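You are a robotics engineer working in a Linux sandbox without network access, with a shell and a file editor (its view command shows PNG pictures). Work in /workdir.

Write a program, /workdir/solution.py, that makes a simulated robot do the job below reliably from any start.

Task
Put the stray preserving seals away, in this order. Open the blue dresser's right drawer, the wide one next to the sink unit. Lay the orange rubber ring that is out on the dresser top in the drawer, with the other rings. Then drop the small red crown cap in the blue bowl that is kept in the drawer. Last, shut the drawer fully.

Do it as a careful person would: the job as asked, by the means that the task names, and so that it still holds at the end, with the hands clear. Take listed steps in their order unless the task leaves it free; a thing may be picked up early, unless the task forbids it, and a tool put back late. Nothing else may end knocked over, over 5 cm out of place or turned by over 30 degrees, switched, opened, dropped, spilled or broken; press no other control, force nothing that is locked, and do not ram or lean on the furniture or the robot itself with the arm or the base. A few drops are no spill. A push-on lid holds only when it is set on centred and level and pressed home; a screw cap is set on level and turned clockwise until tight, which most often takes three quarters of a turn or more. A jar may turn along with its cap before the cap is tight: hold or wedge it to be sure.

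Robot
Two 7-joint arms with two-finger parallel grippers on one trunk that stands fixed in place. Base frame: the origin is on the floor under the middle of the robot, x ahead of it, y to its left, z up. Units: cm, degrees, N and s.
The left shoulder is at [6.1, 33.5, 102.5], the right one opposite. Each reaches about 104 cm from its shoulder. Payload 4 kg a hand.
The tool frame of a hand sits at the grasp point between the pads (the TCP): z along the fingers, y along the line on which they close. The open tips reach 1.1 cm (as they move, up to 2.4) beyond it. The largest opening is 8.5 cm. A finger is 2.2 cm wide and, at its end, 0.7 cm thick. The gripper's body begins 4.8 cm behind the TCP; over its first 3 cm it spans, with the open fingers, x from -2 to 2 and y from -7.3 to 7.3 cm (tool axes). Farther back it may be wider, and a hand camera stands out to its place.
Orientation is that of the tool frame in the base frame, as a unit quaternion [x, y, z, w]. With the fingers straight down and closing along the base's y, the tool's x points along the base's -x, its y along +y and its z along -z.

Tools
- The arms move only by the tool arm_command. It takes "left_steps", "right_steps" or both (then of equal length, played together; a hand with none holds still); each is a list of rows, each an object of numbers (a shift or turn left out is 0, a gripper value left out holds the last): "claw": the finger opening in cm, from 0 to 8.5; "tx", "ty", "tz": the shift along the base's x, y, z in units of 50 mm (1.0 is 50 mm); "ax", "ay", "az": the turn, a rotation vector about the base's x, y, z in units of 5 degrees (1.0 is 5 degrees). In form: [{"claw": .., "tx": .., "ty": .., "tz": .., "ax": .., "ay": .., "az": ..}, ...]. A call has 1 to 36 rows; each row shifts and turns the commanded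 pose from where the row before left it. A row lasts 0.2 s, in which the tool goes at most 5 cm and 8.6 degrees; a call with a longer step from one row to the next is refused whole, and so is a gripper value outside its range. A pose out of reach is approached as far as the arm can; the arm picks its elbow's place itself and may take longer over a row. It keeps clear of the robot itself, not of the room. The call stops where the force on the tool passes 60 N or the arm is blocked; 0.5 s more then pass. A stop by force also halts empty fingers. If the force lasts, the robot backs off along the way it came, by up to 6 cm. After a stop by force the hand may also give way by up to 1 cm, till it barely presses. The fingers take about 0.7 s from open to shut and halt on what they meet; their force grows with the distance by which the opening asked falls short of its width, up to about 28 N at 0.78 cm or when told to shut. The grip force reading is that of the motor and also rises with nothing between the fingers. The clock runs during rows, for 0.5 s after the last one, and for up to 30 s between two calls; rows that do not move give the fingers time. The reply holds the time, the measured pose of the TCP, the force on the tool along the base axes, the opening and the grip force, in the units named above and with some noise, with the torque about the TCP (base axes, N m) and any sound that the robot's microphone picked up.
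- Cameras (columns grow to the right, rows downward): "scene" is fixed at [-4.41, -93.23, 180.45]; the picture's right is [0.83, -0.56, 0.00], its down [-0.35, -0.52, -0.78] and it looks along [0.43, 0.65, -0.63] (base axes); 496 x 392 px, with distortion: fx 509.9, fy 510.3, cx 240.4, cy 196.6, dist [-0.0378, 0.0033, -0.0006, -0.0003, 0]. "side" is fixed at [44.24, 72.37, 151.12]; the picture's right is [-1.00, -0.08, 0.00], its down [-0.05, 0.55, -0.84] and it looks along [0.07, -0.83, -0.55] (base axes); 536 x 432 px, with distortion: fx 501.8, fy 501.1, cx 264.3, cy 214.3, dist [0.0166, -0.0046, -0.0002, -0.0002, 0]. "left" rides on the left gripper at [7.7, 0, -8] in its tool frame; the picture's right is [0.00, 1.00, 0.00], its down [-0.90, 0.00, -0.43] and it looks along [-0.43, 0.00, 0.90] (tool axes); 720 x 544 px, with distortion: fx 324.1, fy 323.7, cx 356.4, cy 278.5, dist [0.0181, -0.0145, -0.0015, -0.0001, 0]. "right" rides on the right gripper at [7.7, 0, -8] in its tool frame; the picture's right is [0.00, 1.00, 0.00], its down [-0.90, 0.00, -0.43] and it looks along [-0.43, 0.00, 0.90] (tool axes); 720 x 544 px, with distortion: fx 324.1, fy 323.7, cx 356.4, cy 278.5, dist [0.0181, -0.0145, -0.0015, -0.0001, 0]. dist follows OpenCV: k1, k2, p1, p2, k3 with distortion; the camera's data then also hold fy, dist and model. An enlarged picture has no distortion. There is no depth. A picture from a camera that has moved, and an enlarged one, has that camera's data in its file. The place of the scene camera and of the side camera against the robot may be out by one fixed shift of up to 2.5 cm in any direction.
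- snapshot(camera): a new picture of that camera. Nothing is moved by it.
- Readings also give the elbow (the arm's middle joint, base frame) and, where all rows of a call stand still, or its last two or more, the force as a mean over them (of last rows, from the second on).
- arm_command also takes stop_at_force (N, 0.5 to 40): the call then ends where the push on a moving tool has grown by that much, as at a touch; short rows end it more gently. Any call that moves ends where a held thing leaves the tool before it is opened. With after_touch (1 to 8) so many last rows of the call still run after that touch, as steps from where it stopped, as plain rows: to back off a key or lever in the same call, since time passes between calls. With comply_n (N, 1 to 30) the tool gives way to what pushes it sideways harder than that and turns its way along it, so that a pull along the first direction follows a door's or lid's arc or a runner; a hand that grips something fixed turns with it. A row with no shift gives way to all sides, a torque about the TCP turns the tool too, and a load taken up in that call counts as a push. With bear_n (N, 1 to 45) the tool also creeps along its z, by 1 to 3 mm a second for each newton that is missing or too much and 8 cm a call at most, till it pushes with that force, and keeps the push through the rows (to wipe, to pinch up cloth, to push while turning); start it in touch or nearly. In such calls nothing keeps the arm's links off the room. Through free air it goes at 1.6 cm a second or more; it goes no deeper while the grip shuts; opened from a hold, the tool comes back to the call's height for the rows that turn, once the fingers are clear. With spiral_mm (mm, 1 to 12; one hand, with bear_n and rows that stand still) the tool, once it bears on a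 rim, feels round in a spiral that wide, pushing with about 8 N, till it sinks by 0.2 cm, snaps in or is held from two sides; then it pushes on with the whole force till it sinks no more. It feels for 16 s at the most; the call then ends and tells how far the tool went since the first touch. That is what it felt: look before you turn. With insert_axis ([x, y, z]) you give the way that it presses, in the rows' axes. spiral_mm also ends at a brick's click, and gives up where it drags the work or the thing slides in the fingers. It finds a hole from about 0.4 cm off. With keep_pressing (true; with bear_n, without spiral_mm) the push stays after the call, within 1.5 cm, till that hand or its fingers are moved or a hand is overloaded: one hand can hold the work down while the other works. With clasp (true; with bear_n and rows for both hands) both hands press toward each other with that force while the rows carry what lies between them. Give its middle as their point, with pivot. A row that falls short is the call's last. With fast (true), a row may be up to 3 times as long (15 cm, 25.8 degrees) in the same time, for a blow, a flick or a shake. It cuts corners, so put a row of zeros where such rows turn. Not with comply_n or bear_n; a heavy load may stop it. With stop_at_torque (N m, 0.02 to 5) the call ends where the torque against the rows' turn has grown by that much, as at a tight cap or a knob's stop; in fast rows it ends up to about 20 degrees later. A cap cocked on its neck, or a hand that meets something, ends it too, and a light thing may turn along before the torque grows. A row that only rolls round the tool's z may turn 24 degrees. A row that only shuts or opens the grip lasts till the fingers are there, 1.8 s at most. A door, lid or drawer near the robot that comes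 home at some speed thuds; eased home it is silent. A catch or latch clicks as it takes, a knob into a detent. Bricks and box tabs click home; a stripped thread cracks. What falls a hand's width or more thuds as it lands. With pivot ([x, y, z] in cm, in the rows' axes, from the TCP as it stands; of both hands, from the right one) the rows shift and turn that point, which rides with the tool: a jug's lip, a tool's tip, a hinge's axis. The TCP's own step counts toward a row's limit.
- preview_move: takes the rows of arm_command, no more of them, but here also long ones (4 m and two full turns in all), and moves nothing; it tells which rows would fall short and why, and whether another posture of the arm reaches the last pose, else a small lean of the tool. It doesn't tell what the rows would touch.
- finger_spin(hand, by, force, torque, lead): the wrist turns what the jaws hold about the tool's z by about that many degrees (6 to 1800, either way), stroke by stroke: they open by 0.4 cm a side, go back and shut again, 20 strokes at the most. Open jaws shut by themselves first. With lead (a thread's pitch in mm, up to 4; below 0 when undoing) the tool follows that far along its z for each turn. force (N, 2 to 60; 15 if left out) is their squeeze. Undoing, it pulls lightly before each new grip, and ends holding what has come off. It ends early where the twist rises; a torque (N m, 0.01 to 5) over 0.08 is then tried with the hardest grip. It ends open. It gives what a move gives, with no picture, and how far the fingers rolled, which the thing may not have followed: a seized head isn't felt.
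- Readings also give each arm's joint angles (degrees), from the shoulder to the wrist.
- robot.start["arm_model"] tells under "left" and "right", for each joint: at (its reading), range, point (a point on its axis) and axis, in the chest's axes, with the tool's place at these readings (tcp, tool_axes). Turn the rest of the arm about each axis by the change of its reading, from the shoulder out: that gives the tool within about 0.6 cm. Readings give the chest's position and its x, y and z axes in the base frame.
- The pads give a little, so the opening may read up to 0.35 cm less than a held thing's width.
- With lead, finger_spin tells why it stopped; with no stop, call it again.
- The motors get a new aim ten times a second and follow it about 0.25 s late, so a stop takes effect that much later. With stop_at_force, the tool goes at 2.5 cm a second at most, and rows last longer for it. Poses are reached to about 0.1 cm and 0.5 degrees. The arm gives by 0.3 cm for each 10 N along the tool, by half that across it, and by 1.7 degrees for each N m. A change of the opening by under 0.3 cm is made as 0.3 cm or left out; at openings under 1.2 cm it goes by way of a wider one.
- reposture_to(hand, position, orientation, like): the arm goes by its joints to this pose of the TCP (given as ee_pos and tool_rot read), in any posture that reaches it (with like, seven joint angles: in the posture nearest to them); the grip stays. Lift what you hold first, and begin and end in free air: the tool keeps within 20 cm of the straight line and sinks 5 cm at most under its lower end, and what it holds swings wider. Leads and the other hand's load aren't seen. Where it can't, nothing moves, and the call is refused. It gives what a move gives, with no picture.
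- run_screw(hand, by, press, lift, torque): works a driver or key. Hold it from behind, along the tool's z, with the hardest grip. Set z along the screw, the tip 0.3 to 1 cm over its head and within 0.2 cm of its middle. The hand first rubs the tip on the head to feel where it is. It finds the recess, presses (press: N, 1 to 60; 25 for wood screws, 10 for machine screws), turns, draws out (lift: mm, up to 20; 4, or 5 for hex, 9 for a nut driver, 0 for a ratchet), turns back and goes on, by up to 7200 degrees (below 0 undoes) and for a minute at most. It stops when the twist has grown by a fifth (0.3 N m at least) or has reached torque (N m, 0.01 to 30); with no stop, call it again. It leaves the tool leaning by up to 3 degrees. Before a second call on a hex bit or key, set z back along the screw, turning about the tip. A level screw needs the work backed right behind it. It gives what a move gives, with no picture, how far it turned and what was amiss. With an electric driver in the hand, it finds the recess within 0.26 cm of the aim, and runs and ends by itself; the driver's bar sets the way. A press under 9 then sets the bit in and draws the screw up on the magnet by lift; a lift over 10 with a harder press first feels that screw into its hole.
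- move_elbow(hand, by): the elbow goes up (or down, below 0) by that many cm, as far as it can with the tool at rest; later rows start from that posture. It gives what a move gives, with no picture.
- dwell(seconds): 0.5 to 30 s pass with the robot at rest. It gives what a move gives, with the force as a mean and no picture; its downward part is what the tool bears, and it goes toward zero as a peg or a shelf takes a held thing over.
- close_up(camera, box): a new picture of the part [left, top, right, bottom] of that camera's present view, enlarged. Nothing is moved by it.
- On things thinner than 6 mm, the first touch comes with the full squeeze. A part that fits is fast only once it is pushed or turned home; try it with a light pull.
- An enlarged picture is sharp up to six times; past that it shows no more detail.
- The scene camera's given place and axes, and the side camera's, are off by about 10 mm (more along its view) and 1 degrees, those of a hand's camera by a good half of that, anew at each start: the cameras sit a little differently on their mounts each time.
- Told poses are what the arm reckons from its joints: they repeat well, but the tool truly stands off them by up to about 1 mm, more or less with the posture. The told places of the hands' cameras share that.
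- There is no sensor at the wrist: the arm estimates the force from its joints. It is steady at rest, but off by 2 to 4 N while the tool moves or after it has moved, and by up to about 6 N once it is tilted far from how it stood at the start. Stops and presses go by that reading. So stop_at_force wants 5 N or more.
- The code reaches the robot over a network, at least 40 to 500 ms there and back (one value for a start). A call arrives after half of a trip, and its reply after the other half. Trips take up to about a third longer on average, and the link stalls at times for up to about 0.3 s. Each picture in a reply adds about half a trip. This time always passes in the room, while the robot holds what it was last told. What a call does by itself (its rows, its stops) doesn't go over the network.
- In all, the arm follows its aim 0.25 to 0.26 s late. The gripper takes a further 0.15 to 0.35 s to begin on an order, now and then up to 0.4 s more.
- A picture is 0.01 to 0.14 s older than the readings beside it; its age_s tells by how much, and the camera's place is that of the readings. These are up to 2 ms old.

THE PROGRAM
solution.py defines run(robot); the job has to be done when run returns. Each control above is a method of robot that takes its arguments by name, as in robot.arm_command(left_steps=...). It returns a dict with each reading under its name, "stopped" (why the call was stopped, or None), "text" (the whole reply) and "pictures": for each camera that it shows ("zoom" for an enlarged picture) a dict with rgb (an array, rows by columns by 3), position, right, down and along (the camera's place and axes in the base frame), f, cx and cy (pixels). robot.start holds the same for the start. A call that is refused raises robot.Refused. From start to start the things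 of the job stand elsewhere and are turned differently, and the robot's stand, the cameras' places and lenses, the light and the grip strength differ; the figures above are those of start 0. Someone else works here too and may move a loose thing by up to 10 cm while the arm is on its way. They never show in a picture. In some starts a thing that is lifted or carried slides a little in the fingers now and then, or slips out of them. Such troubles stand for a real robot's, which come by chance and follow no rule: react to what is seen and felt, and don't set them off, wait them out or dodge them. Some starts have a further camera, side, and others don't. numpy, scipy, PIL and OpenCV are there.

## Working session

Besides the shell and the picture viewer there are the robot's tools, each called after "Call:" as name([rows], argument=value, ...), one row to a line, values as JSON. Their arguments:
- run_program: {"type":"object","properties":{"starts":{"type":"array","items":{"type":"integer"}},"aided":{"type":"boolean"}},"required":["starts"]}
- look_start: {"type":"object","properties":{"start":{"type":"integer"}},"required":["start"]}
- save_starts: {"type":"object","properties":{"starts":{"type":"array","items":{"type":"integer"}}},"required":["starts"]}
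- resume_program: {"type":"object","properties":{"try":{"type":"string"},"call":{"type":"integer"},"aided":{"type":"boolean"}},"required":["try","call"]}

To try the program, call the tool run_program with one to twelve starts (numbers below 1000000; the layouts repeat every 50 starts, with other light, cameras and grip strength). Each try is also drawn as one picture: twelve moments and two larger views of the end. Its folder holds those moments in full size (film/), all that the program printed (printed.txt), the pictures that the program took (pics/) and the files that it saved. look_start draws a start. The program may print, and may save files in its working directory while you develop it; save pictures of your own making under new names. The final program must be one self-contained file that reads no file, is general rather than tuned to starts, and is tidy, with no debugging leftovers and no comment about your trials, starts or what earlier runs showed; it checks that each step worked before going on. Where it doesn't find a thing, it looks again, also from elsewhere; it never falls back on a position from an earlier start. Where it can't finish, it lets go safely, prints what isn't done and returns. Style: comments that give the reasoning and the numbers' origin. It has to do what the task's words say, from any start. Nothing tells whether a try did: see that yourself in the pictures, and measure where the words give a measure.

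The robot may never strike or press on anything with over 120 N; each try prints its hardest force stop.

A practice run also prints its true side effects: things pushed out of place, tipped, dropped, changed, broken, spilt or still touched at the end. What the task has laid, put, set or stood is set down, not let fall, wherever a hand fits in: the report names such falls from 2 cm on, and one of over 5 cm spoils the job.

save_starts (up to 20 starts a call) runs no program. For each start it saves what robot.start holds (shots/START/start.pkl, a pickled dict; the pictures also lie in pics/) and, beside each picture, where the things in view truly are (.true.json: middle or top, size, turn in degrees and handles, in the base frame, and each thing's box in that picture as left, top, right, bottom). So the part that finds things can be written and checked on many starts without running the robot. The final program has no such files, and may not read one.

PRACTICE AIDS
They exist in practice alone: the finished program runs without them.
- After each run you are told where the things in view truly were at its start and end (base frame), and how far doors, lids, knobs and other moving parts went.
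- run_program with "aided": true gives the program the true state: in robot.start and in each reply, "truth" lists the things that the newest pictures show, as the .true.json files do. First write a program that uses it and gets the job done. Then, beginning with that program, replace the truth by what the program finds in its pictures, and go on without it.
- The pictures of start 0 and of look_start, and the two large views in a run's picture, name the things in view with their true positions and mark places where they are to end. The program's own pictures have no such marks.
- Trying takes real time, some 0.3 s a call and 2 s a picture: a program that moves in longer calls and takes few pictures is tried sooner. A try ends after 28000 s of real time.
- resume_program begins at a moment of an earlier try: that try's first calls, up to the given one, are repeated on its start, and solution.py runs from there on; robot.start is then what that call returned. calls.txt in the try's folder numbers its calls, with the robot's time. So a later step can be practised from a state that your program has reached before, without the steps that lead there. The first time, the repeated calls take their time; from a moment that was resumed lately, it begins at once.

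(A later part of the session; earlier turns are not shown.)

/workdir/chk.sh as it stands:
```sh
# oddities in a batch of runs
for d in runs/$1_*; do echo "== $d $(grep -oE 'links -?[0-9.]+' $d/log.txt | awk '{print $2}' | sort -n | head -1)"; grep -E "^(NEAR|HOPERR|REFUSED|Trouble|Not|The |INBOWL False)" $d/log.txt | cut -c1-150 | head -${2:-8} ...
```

Call:
run_program(starts=[100,102,118,119,120,121,122,124,125,127,128,129])

```text
start 100: the program ran to its end; ended at 308 s after 146 calls; force stops 0; side effects: none; picture: runs/015_start100/film.png
truly, at the start (base frame, cm): dresser right drawer middle [79.5, -9.1, 75.0], slid to 0.0 (shut 0.0, open 32.2); rubber jar ring middle [87.3, 8.8, 89.3], turned 66.0 degrees; red crown cap middle [77.6, -2.7, 89.3], turned -135.0 degrees
truly, at the end (base frame, cm): dresser right drawer middle [79.5, -9.1, 75.0], slid to -0.0 (shut 0.0, open 32.2); rubber jar ring middle [76.3, 7.5, 73.9], turned 79.0 degrees; red crown cap middle [89.4, -24.4, 74.3], turned -135.0 degrees
truly, parts that move: dresser right drawer slides from 0 (shut) to 322 (open) mm: 0 at the start, 0 to 309.6 on the way, -0 at the end; dresser right door turns from 0 (shut) to 95 (open) degrees: 0 at the start, 0 to 0 on the way, -0 at the end; descaler spray trigger turns from 0 (shut) to 22 (open) degrees: -0 at the start, -0 to -0 on the way, -0 at the end; pegs drawer slides from 0 (shut) to 130 (open) mm: 0 at the start, 0 to 0 on the way, 0 at the end; labels drawer slides from 0 (shut) to 130 (open) mm: 0 at the start, 0 to 0 on the way, 0 at the end; dresser left drawer slides from 0 (shut) to 322 (open) mm: 0 at the start, 0 to 0 on the way, 0 at the end; glass cleaner trigger turns from 0 (shut) to 22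 (open) degrees: -0 at the start, -0 to -0 on the way, -0 at the end; sink drawer slides from 0 (shut) to 334 (open) mm: 0 at the start, 0 to 0 on the way, 0 at the end
Trouble: the cap no longer lies where it was seen.
Done: the ring and the cap are put away and the drawer is shut.

start 102: the program ran to its end; ended at 228 s after 127 calls; force stops 0; side effects: none; picture: runs/015_start102/film.png
truly, at the start (base frame, cm): dresser right drawer middle [89.5, 0.8, 75.0], slid to 0.0 (shut 0.0, open 32.2); rubber jar ring middle [93.6, 24.0, 89.3], turned 122.0 degrees; red crown cap middle [93.0, 0.6, 89.3], turned 155.0 degrees
truly, at the end (base frame, cm): dresser right drawer middle [89.5, 0.8, 75.0], slid to -0.0 (shut 0.0, open 32.2); rubber jar ring middle [86.5, 18.4, 73.9], turned 139.0 degrees; red crown cap middle [97.9, -12.6, 74.3], turned 155.0 degrees
truly, parts that move: dresser right drawer slides from 0 (shut) to 322 (open) mm: 0 at the start, 0 to 308.2 on the way, -0 at the end; sink drawer slides from 0 (shut) to 334 (open) mm: 0 at the start, 0 to 0 on the way, 0 at the end; dresser right door turns from 0 (shut) to 95 (open) degrees: 0 at the start, 0 to 0 on the way, -0 at the end; glass cleaner trigger turns from 0 (shut) to 22 (open) degrees: -0 at the start, -0 to -0 on the way, -0 at the end; descaler spray trigger turns from 0 (shut) to 22 (open) degrees: -0 at the start, -0 to -0 on the way, -0 at the end; dresser upper right door turns from 0 (shut) to 95 (open) degrees: 0 at the start, 0 to 0 on the way, 0 at the end; pegs drawer slides from 0 (shut) to 130 (open) mm: 0 at the start, 0 to 0 on the way, 0 at the end; labels drawer slides from 0 (shut) to 130 (open) mm: 0 at the start, 0 to 0 on the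 way, 0 at the end
Done: the ring and the cap are put away and the drawer is shut.

start 118: the program ran to its end; ended at 222 s after 111 calls; force stops 0; side effects: none; picture: runs/015_start118/film.png
truly, at the start (base frame, cm): dresser right drawer middle [79.5, 0.8, 75.0], slid to 0.0 (shut 0.0, open 32.2); rubber jar ring middle [68.2, 26.0, 89.3], turned -102.0 degrees; red crown cap middle [87.2, 21.9, 89.3], turned -65.0 degrees
truly, at the end (base frame, cm): dresser right drawer middle [79.5, 0.8, 75.0], slid to -0.0 (shut 0.0, open 32.2); rubber jar ring middle [77.1, 18.1, 73.9], turned -101.0 degrees; red crown cap middle [94.6, -13.5, 74.3], turned -63.0 degrees
truly, parts that move: dresser right drawer slides from 0 (shut) to 322 (open) mm: 0 at the start, 0 to 309.3 on the way, -0 at the end; dresser right door turns from 0 (shut) to 95 (open) degrees: 0 at the start, 0 to 0 on the way, -0 at the end; sink drawer slides from 0 (shut) to 334 (open) mm: 0 at the start, 0 to 0 on the way, 0 at the end; descaler spray trigger turns from 0 (shut) to 22 (open) degrees: -0 at the start, -0 to -0 on the way, -0 at the end; glass cleaner trigger turns from 0 (shut) to 22 (open) degrees: -0 at the start, -0 to -0 on the way, -0 at the end; dresser left drawer slides from 0 (shut) to 322 (open) mm: 0 at the start, 0 to 0 on the way, 0 at the end; pegs drawer slides from 0 (shut) to 130 (open) mm: 0 at the start, 0 to 0 on the way, 0 at the end
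Done: the ring and the cap are put away and the drawer is shut.

start 119: the program ran to its end; ended at 239 s after 124 calls; force stops 0; side effects: none; picture: runs/015_start119/film.png
truly, at the start (base frame, cm): dresser right drawer middle [84.5, -4.2, 75.0], slid to 0.0 (shut 0.0, open 32.2); rubber jar ring middle [92.8, 22.8, 89.3], turned 125.0 degrees; red crown cap middle [78.0, 12.5, 89.3], turned 15.0 degrees
truly, at the end (base frame, cm): dresser right drawer middle [84.5, -4.2, 75.0], slid to -0.0 (shut 0.0, open 32.2); rubber jar ring middle [81.4, 12.1, 73.9], turned 130.0 degrees; red crown cap middle [93.2, -18.9, 74.3], turned 13.0 degrees
truly, parts that move: dresser right drawer slides from 0 (shut) to 322 (open) mm: 0 at the start, 0 to 308.5 on the way, -0 at the end; dresser right door turns from 0 (shut) to 95 (open) degrees: 0 at the start, 0 to 0 on the way, 0 at the end; glass cleaner trigger turns from 0 (shut) to 22 (open) degrees: -0 at the start, -0 to -0 on the way, -0 at the end; descaler spray trigger turns from 0 (shut) to 22 (open) degrees: -0 at the start, -0 to -0 on the way, -0 at the end; dresser upper right door turns from 0 (shut) to 95 (open) degrees: 0 at the start, 0 to 0 on the way, 0 at the end; dresser left drawer slides from 0 (shut) to 322 (open) mm: 0 at the start, 0 to 0 on the way, 0 at the end; sink drawer slides from 0 (shut) to 334 (open) mm: 0 at the start, 0 to 0 on the way, 0 at the end; bike cleaner trigger turns from 0 (shut) to 22 (open) degrees: -0 at the start, -0 to -0 on the way, -0 at the end
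Done: the ring and the cap are put away and the drawer is shut.

start 120: the program ran to its end; ended at 227 s after 129 calls; force stops 0; side effects: none; picture: runs/015_start120/film.png
truly, at the start (base frame, cm): dresser right drawer middle [74.5, -4.2, 75.0], slid to 0.0 (shut 0.0, open 32.2); rubber jar ring middle [80.4, 23.1, 89.3], turned -120.0 degrees; red crown cap middle [59.8, 2.5, 89.3], turned 79.0 degrees; sponge middle [68.6, 47.0, 90.6]; descaler spray trigger middle [80.0, 38.7, 106.2], turned to -0.0 degrees (shut 0.0, open 22.0); descaler spray middle [80.0, 35.6, 100.0], turned 180.0 degrees
truly, at the end (base frame, cm): dresser right drawer middle [74.5, -4.2, 75.0], slid to -0.0 (shut 0.0, open 32.2); rubber jar ring middle [72.0, 12.9, 73.9], turned -77.0 degrees; red crown cap middle [86.2, -18.4, 74.3], turned 51.0 degrees; kernel bowl middle [86.7, -18.3, 75.7], turned -112.0 degrees
truly, parts that move: dresser right drawer slides from 0 (shut) to 322 (open) mm: 0 at the start, 0 to 310.5 on the way, -0 at the end; descaler spray trigger turns from 0 (shut) to 22 (open) degrees: -0 at the start, -0 to -0 on the way, -0 at the end; glass cleaner trigger turns from 0 (shut) to 22 (open) degrees: -0 at the start, -0 to -0 on the way, -0 at the end; dresser right door turns from 0 (shut) to 95 (open) degrees: 0 at the start, 0 to 0 on the way, -0 at the end; dresser upper left door turns from 0 (shut) to 95 (open) degrees: 0 at the start, 0 to 0 on the way, 0 at the end; dresser left drawer slides from 0 (shut) to 322 (open) mm: 0 at the start, 0 to 0 on the way, 0 at the end
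Done: the ring and the cap are put away and the drawer is shut.

start 121: the program ran to its end; ended at 206 s after 102 calls; force stops 0; side effects: none; picture: runs/015_start121/film.png
truly, at the start (base frame, cm): dresser right drawer middle [84.5, -4.2, 75.0], slid to 0.0 (shut 0.0, open 32.2); rubber jar ring middle [73.6, 30.3, 89.3], turned -118.0 degrees; red crown cap middle [96.3, 16.9, 89.3], turned 117.0 degrees
truly, at the end (base frame, cm): dresser right drawer middle [84.5, -4.2, 75.0], slid to -0.0 (shut 0.0, open 32.2); rubber jar ring middle [81.8, 13.2, 73.9], turned -108.0 degrees; red crown cap middle [98.6, -15.9, 74.3], turned 117.0 degrees
truly, parts that move: dresser right drawer slides from 0 (shut) to 322 (open) mm: 0 at the start, 0 to 309.1 on the way, -0 at the end; dresser right door turns from 0 (shut) to 95 (open) degrees: 0 at the start, 0 to 0 on the way, -0 at the end; descaler spray trigger turns from 0 (shut) to 22 (open) degrees: -0 at the start, -0 to -0 on the way, -0 at the end; dresser upper right door turns from 0 (shut) to 95 (open) degrees: 0 at the start, 0 to 0 on the way, 0 at the end; dresser left drawer slides from 0 (shut) to 322 (open) mm: 0 at the start, 0 to 0 on the way, 0 at the end; sink drawer slides from 0 (shut) to 334 (open) mm: 0 at the start, 0 to 0 on the way, 0 at the end
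Done: the ring and the cap are put away and the drawer is shut.

start 122: the program ran to its end; ended at 209 s after 103 calls; force stops 0; side effects: none; picture: runs/015_start122/film.png
truly, at the start (base frame, cm): dresser right drawer middle [84.5, -4.2, 75.0], slid to 0.0 (shut 0.0, open 32.2); rubber jar ring middle [83.5, 21.8, 89.3], turned -71.0 degrees; red crown cap middle [87.5, 3.9, 89.3], turned -152.0 degrees
truly, at the end (base frame, cm): dresser right drawer middle [84.5, -4.2, 75.0], slid to -0.0 (shut 0.0, open 32.2); rubber jar ring middle [82.1, 13.1, 73.9], turned -73.0 degrees; red crown cap middle [101.9, -21.0, 74.3], turned -148.0 degrees
truly, parts that move: dresser right drawer slides from 0 (shut) to 322 (open) mm: 0 at the start, 0 to 309.4 on the way, -0 at the end; dresser right door turns from 0 (shut) to 95 (open) degrees: 0 at the start, 0 to 0 on the way, -0 at the end; dresser upper right door turns from 0 (shut) to 95 (open) degrees: 0 at the start, 0 to 0 on the way, 0 at the end; descaler spray trigger turns from 0 (shut) to 22 (open) degrees: -0 at the start, -0 to -0 on the way, -0 at the end; dresser left drawer slides from 0 (shut) to 322 (open) mm: 0 at the start, 0 to 0 on the way, 0 at the end; sink drawer slides from 0 (shut) to 334 (open) mm: 0 at the start, 0 to 0 on the way, 0 at the end
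Done: the ring and the cap are put away and the drawer is shut.

start 124: the program ran to its end; ended at 215 s after 103 calls; force stops 0; side effects: none; picture: runs/015_start124/film.png
truly, at the start (base frame, cm): dresser right drawer middle [79.5, -9.2, 75.0], slid to 0.0 (shut 0.0, open 32.2); rubber jar ring middle [68.9, 26.8, 89.3], turned -45.0 degrees; red crown cap middle [74.5, 0.1, 89.3], turned -91.0 degrees; sponge middle [73.6, 42.0, 90.6]
truly, at the end (base frame, cm): dresser right drawer middle [79.5, -9.2, 75.0], slid to -0.0 (shut 0.0, open 32.2); rubber jar ring middle [76.5, 7.5, 73.9], turned -45.0 degrees; red crown cap middle [95.2, -22.3, 74.3], turned -111.0 degrees
truly, parts that move: dresser right drawer slides from 0 (shut) to 322 (open) mm: 0 at the start, 0 to 308 on the way, -0 at the end; descaler spray trigger turns from 0 (shut) to 22 (open) degrees: -0 at the start, -0 to -0 on the way, -0 at the end; dresser right door turns from 0 (shut) to 95 (open) degrees: 0 at the start, 0 to 0 on the way, -0 at the end; glass cleaner trigger turns from 0 (shut) to 22 (open) degrees: -0 at the start, -0 to -0 on the way, -0 at the end; dresser upper left door turns from 0 (shut) to 95 (open) degrees: 0 at the start, 0 to 0 on the way, 0 at the end; pegs drawer slides from 0 (shut) to 130 (open) mm: 0 at the start, 0 to 0 on the way, 0 at the end; labels drawer slides from 0 (shut) to 130 (open) mm: 0 at the start, 0 to 0 on the way, 0 at the end; dresser upper right door turns from 0 (shut) to 95 (open) degrees: 0 at the start, 0 to 0 on the way, 0 at the end
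Done: the ring and the cap are put away and the drawer is shut.

start 125: the program ran to its end; ended at 266 s after 134 calls; force stops 0; side effects: none; picture: runs/015_start125/film.png
truly, at the start (base frame, cm): dresser right drawer middle [89.5, 0.8, 75.0], slid to 0.0 (shut 0.0, open 32.2); rubber jar ring middle [90.3, 8.6, 89.3], turned 80.0 degrees; red crown cap middle [100.0, 19.2, 89.3], turned -124.0 degrees
truly, at the end (base frame, cm): dresser right drawer middle [89.5, 0.8, 75.0], slid to -0.0 (shut 0.0, open 32.2); rubber jar ring middle [87.0, 18.5, 73.9], turned 76.0 degrees; red crown cap middle [101.3, -15.9, 74.3], turned -152.0 degrees
truly, parts that move: dresser right drawer slides from 0 (shut) to 322 (open) mm: 0 at the start, 0 to 309.3 on the way, -0 at the end; dresser right door turns from 0 (shut) to 95 (open) degrees: 0 at the start, 0 to 0 on the way, -0 at the end; dresser upper right door turns from 0 (shut) to 95 (open) degrees: 0 at the start, 0 to 0 on the way, 0 at the end; descaler spray trigger turns from 0 (shut) to 22 (open) degrees: -0 at the start, -0 to -0 on the way, -0 at the end; dresser upper left door turns from 0 (shut) to 95 (open) degrees: 0 at the start, 0 to 0 on the way, 0 at the end; dresser left drawer slides from 0 (shut) to 322 (open) mm: 0 at the start, 0 to 0 on the way, 0 at the end; glass cleaner trigger turns from 0 (shut) to 22 (open) degrees: -0 at the start, -0 to -0 on the way, -0 at the end
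Done: the ring and the cap are put away and the drawer is shut.

start 127: the program ran to its end; ended at 248 s after 120 calls; force stops 0; side effects: none; picture: runs/015_start127/film.png
truly, at the start (base frame, cm): dresser right drawer middle [84.5, -14.1, 75.0], slid to 0.0 (shut 0.0, open 32.2); rubber jar ring middle [89.6, 9.7, 89.3], turned -50.0 degrees; red crown cap middle [82.6, -0.4, 89.3], turned 93.0 degrees
truly, at the end (base frame, cm): dresser right drawer middle [84.5, -14.1, 75.0], slid to -0.0 (shut 0.0, open 32.2); rubber jar ring middle [82.0, 3.4, 73.9], turned -46.0 degrees; red crown cap middle [101.3, -29.2, 74.3], turned 93.0 degrees
truly, parts that move: dresser right drawer slides from 0 (shut) to 322 (open) mm: 0 at the start, 0 to 308.8 on the way, -0 at the end; descaler spray trigger turns from 0 (shut) to 22 (open) degrees: -0 at the start, -0 to -0 on the way, -0 at the end; dresser left drawer slides from 0 (shut) to 322 (open) mm: 0 at the start, 0 to 0 on the way, 0 at the end; dresser right door turns from 0 (shut) to 95 (open) degrees: 0 at the start, 0 to 0 on the way, -0 at the end; dresser upper right door turns from 0 (shut) to 95 (open) degrees: 0 at the start, 0 to 0 on the way, 0 at the end; pegs drawer slides from 0 (shut) to 130 (open) mm: 0 at the start, 0 to 0 on the way, 0 at the end; glass cleaner trigger turns from 0 (shut) to 22 (open) degrees: -0 at the start, -0 to -0 on the way, -0 at the end; sink drawer slides from 0 (shut) to 334 (open) mm: 0 at the start, 0 to 0 on the way, 0 at the end
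Done: the ring and the cap are put away and the drawer is shut.

start 128: the program ran to its end; ended at 191 s after 98 calls; force stops 0; side effects: none; picture: runs/015_start128/film.png
truly, at the start (base frame, cm): dresser right drawer middle [74.5, -4.2, 75.0], slid to 0.0 (shut 0.0, open 32.2); rubber jar ring middle [64.6, 16.1, 89.3], turned 30.0 degrees; red crown cap middle [61.8, -5.9, 89.3], turned 58.0 degrees
truly, at the end (base frame, cm): dresser right drawer middle [74.5, -4.2, 75.0], slid to -0.0 (shut 0.0, open 32.2); rubber jar ring middle [81.0, -10.9, 73.9], turned 44.0 degrees; red crown cap middle [90.7, -19.5, 74.3], turned 45.0 degrees
truly, parts that move: dresser right drawer slides from 0 (shut) to 322 (open) mm: 0 at the start, 0 to 308.6 on the way, -0 at the end; dresser right door turns from 0 (shut) to 95 (open) degrees: 0 at the start, 0 to 0 on the way, -0 at the end; descaler spray trigger turns from 0 (shut) to 22 (open) degrees: -0 at the start, -0 to -0 on the way, -0 at the end; dresser left drawer slides from 0 (shut) to 322 (open) mm: 0 at the start, 0 to 0 on the way, 0 at the end; glass cleaner trigger turns from 0 (shut) to 22 (open) degrees: -0 at the start, -0 to -0 on the way, -0 at the end; sink drawer slides from 0 (shut) to 334 (open) mm: 0 at the start, 0 to 0 on the way, 0 at the end
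Done: the ring and the cap are put away and the drawer is shut.

start 129: the program ran to its end; ended at 252 s after 121 calls; force stops 0; side effects: none; picture: runs/015_start129/film.png
truly, at the start (base frame, cm): dresser right drawer middle [79.5, 0.8, 75.0], slid to 0.0 (shut 0.0, open 32.2); rubber jar ring middle [86.3, 16.4, 89.3], turned -96.0 degrees; red crown cap middle [75.2, 8.7, 89.3], turned 7.0 degrees
truly, at the end (base frame, cm): dresser right drawer middle [79.5, 0.8, 75.0], slid to -0.0 (shut 0.0, open 32.2); rubber jar ring middle [75.4, 15.2, 73.9], turned -78.0 degrees; red crown cap middle [96.3, -14.9, 74.3], turned -3.0 degrees
truly, parts that move: dresser right drawer slides from 0 (shut) to 322 (open) mm: 0 at the start, 0 to 309.4 on the way, -0 at the end; dresser right door turns from 0 (shut) to 95 (open) degrees: 0 at the start, 0 to 0 on the way, -0 at the end; descaler spray trigger turns from 0 (shut) to 22 (open) degrees: -0 at the start, -0 to -0 on the way, -0 at the end; pegs drawer slides from 0 (shut) to 130 (open) mm: 0 at the start, 0 to 0 on the way, 0 at the end; labels drawer slides from 0 (shut) to 130 (open) mm: 0 at the start, 0 to 0 on the way, 0 at the end; sink drawer slides from 0 (shut) to 334 (open) mm: 0 at the start, 0 to 0 on the way, 0 at the end
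Done: the ring and the cap are put away and the drawer is shut.
```

```bash
cd /workdir; sh chk.sh 015; grep -h SURVEY runs/015_*/log.txt
```

```text
== runs/015_start100 5.2
HOPERR 14.68 [27.0, 1.0, 20.0, 81.0, 5.0, 95.0, 133.0] [12.0, 1.0, 5.0, 80.0, 5.0, 95.0, 132.0]
Trouble: the cap no longer lies where it was seen.
== runs/015_start102 3.1
  t220 l tip [-0.7, 0.08, 79.58] ['thud']
== runs/015_start118 5.1
HOPERR 9.19 [9.0, 0.0, 13.0, 83.0, 6.0, 94.0, 144.0] [-0.0, 1.0, 4.0, 83.0, 6.0, 94.0, 145.0]
== runs/015_start119 3.7
HOPERR 12.97 [16.0, -2.0, 38.0, 86.0, 12.0, 91.0, 123.0] [3.0, -2.0, 25.0, 86.0, 12.0, 91.0, 123.0]
  t232 l tip [-0.72, 0.01, 79.69] ['thud']
== runs/015_start120 3.5
HOPERR 8.43 [0.0, 1.0, 4.0, 90.0, 7.0, 87.0, 143.0] [-8.0, 1.0, -5.0, 89.0, 7.0, 87.0, 143.0]
  t221 r tip [-0.64, 8.99, 79.7] ['thud']
== runs/015_start121 3.6
== runs/015_start122 1.6
  t201 l tip [-0.61, 0.02, 79.59] ['thud']
== runs/015_start124 3.0
== runs/015_start125 6.1
== runs/015_start127 3.9
== runs/015_start128 4.6
  t184 r tip [-0.65, 8.9, 79.64] ['thud']
== runs/015_start129 4.9
SURVEY 30.8 5 bowl [-5.28, -15.15, 74.3] [[-21.5, 14.3], [-19.0, 16.8], [-22.0, 17.3]]
SURVEY 30.73 5 bowl [-6.78, -13.13, 74.3] [[-19.9, 14.8], [-18.9, 17.8], [-21.9, 17.3]]
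SURVEY 30.85 5 bowl [-0.23, -14.43, 74.3] [[-21.6, 13.8], [-18.6, 17.3], [-8.6, -7.2], [-21.6, 17.8], [-10.6, -18.2]]
SURVEY 30.75 5 bowl [-6.63, -14.7, 74.3] [[-18.9, 16.3], [-21.9, 13.8], [-22.4, -3.7], [-22.4, 16.8]]
SURVEY 30.9 5 bowl [-4.0, -14.18, 74.3] [[-22.6, 13.3], [-18.6, 17.3], [-21.6, 16.3]]
SURVEY 30.79 5 bowl [-1.45, -11.78, 74.3] [[-22.0, 13.8], [-18.5, 17.3], [-22.5, -3.7], [-21.5, 16.8], [-10.5, -18.2]]
SURVEY 30.74 5 bowl [1.87, -16.93, 74.3] [[-18.4, 17.3], [-19.9, 14.3], [-8.4, -7.2], [-22.4, -4.2], [-6.4, -9.7]]
SURVEY 30.74 5 bowl [0.33, -13.18, 74.3] [[-18.9, 16.8], [-21.9, 13.8], [-9.4, -6.7], [-21.9, 17.3], [-9.9, -17.2]]
SURVEY 30.85 5 bowl [-3.76, -16.54, 74.3] [[-19.6, 14.8], [-18.6, 17.8], [-22.6, 13.8], [-21.6, 17.3]]
SURVEY 30.79 5 bowl [1.05, -15.02, 74.3] [[-18.5, 17.8], [-22.5, 13.8], [-7.5, -7.2], [-21.5, 16.8], [-9.5, -9.7]]
SURVEY 30.77 5 bowl [-0.61, -14.37, 74.3] [[-19.0, 16.8], [-9.5, -6.7], [-22.5, 13.8], [-22.0, 17.3], [-11.0, -18.2]]
SURVEY 30.85 5 bowl [0.95, -15.64, 74.3] [[-18.5, 17.3], [-20.0, 14.3], [-7.0, -7.7], [-9.5, -9.7], [-22.5, 16.3]]
```

View /workdir/runs/015_start128/film.png

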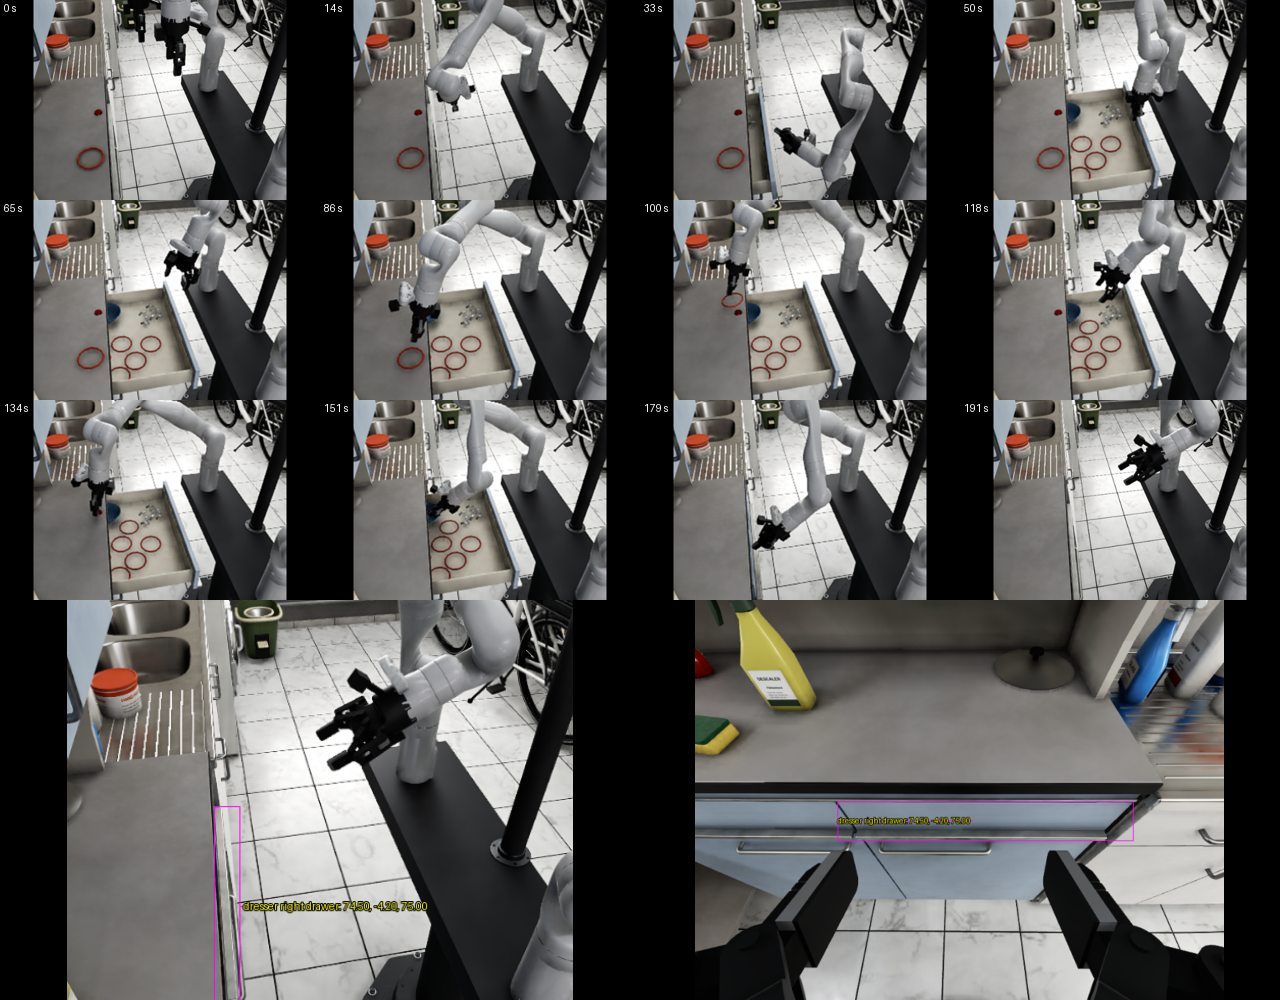

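```bash
cd /workdir; for n in 102 128 118; do tail -32 runs/015_start$n/log.txt | grep -B5 -A2 FEEL | cut -c1-260; echo; done; grep -B3 -A3 "links 1.6" runs/015_start122/log.txt | cut -c1-200
```

```text
  t209 l tip [-17.31, -0.02, 84.58] F [1.9, -1.2, -3.0] o 0.0 28.9 q [34, 44, -26, 113, -73, -54, 39] links 13.8   
PLAN push the drawer left 0.18 best 0.18 (50, 0) (50, 0) [-8.0, 0.0, 81.0] [34, 44, -26, 113, -73, -54, 39] r2:0+0 l2:21+0
  t211 l tip [-17.15, -0.01, 79.63] F [0.5, -2.5, -3.1] o 0.0 29.6 q [35, 51, -24, 113, -67, -56, 32] links 13.9   
  t214 l tip [-2.05, 0.01, 79.55] F [-3.3, -2.0, -3.3] o 0.0 26.8 q [26, 57, -20, 90, -70, -42, 53] links 17.8   
  t220 l tip [-0.7, 0.08, 79.58] F [-1.8, -0.4, -2.2] o 0.0 26.3 q [26, 58, -19, 88, -72, -41, 55] links 17.1 {'stop_at_force': 12} stopped in row 25 (left hand): the force on the tool changed by as much as was asked; the commanded pose now lies on the row's l
FEEL True [-0.7, 0.08, 79.58]
  t221 l tip [-5.72, -0.04, 79.6] F [0.8, -1.0, -2.4] o 0.0 29.8 q [28, 55, -20, 97, -68, -45, 46] links 18.6   
PUSHED 0.0

  t173 r tip [-17.35, 8.99, 84.59] F [1.1, 0.7, -1.5] o 0.0 29.4 q [46, 49, -42, 116, 96, 76, -149] links 12.6   
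PLAN push the drawer right 1.01 best 1.01 (50, 0) (50, 0) [-8.0, 9.0, 81.0] [46, 49, -42, 116, 96, 76, -149] l2:1+0 r2:30+0
  t175 r tip [-17.38, 9.01, 79.57] F [0.4, 0.7, -0.1] o 0.0 29.0 q [48, 55, -38, 116, 100, 77, -156] links 12.5   
  t179 r tip [-1.83, 9.0, 79.55] F [-1.3, 1.0, -0.5] o 0.0 27.1 q [34, 56, -33, 103, 109, 63, -139] links 16.7   
  t184 r tip [-0.65, 8.9, 79.64] F [-2.6, 1.3, -0.3] o 0.0 26.1 q [34, 57, -33, 102, 109, 62, -137] links 17.0 {'stop_at_force': 12} stopped in row 25 (right hand): the force on the tool changed by as much as was asked; the commanded pose now lies on the row's
FEEL True [-0.65, 8.9, 79.64]
  t186 r tip [-5.65, 9.07, 79.57] F [1.2, 1.2, 0.1] o 0.0 29.1 q [37, 56, -34, 108, 108, 66, -144] links 15.4   
PUSHED 0.0

  t202 l tip [-17.28, -8.93, 84.61] F [0.8, -0.7, -2.7] o 0.0 28.1 q [48, 48, -32, 107, 94, 67, -140] links 15.7   
PLAN push the drawer left 0.62 best 0.62 (50, 0) (50, 0) [-8.0, -9.0, 81.0] [48, 48, -32, 107, 94, 67, -140] r2:0+0 l2:19+0
  t204 l tip [-17.12, -9.04, 79.57] F [0.6, 0.1, -2.1] o 0.0 27.7 q [50, 54, -29, 107, 99, 66, -148] links 15.6   
  t208 l tip [-2.03, -9.05, 79.58] F [-1.5, -0.3, -0.7] o 0.0 24.8 q [38, 57, -25, 92, 103, 54, -131] links 17.9   
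  t214 l tip [-0.74, -8.97, 79.61] F [-1.3, 0.2, -0.9] o 0.0 24.4 q [37, 58, -25, 90, 102, 53, -128] links 17.1 {'stop_at_force': 12} stopped in row 25 (left hand): the force on the tool changed by as much as was asked; the commanded pose now lies on the row's
FEEL True [-0.74, -8.97, 79.61]
  t215 l tip [-5.68, -9.0, 79.55] F [1.7, 1.2, -1.8] o 0.0 28.1 q [41, 56, -25, 96, 103, 57, -136] links 18.7   
PUSHED 0.04

  t108 l tip [14.45, 21.88, 89.55] F [0.6, 0.0, 1.1] o 3.19 0.0 q [1, 70, -65, 31, -112, -77, 151] links 2.6   
  t109 l tip [14.48, 21.84, 89.5] F [0.8, -0.1, 1.3] o 0.59 31.2 q [1, 70, -65, 31, -112, -77, 151] links 2.6   
GRIP 0.59
  t110 l tip [14.54, 21.84, 91.08] F [0.7, 0.4, 0.1] o 0.59 31.4 q [2, 69, -65, 28, -112, -79, 152] links 1.6   
  t112 l tip [12.63, 21.78, 93.92] F [-0.3, -0.2, 0.3] o 0.59 31.6 q [0, 66, -66, 32, -113, -81, 151] links 2.2   
  t114 l tip [5.84, 13.26, 92.11] F [1.0, 0.4, -0.3] o 0.59 31.7 q [2, 62, -65, 51, -112, -77, 132] links 10.8   
  t117 l tip [-17.82, 13.24, 91.97] F [0.7, 0.5, 0.0] o 0.59 30.8 q [-8, 42, -71, 102, -115, -65, 96] links 17.1   
```

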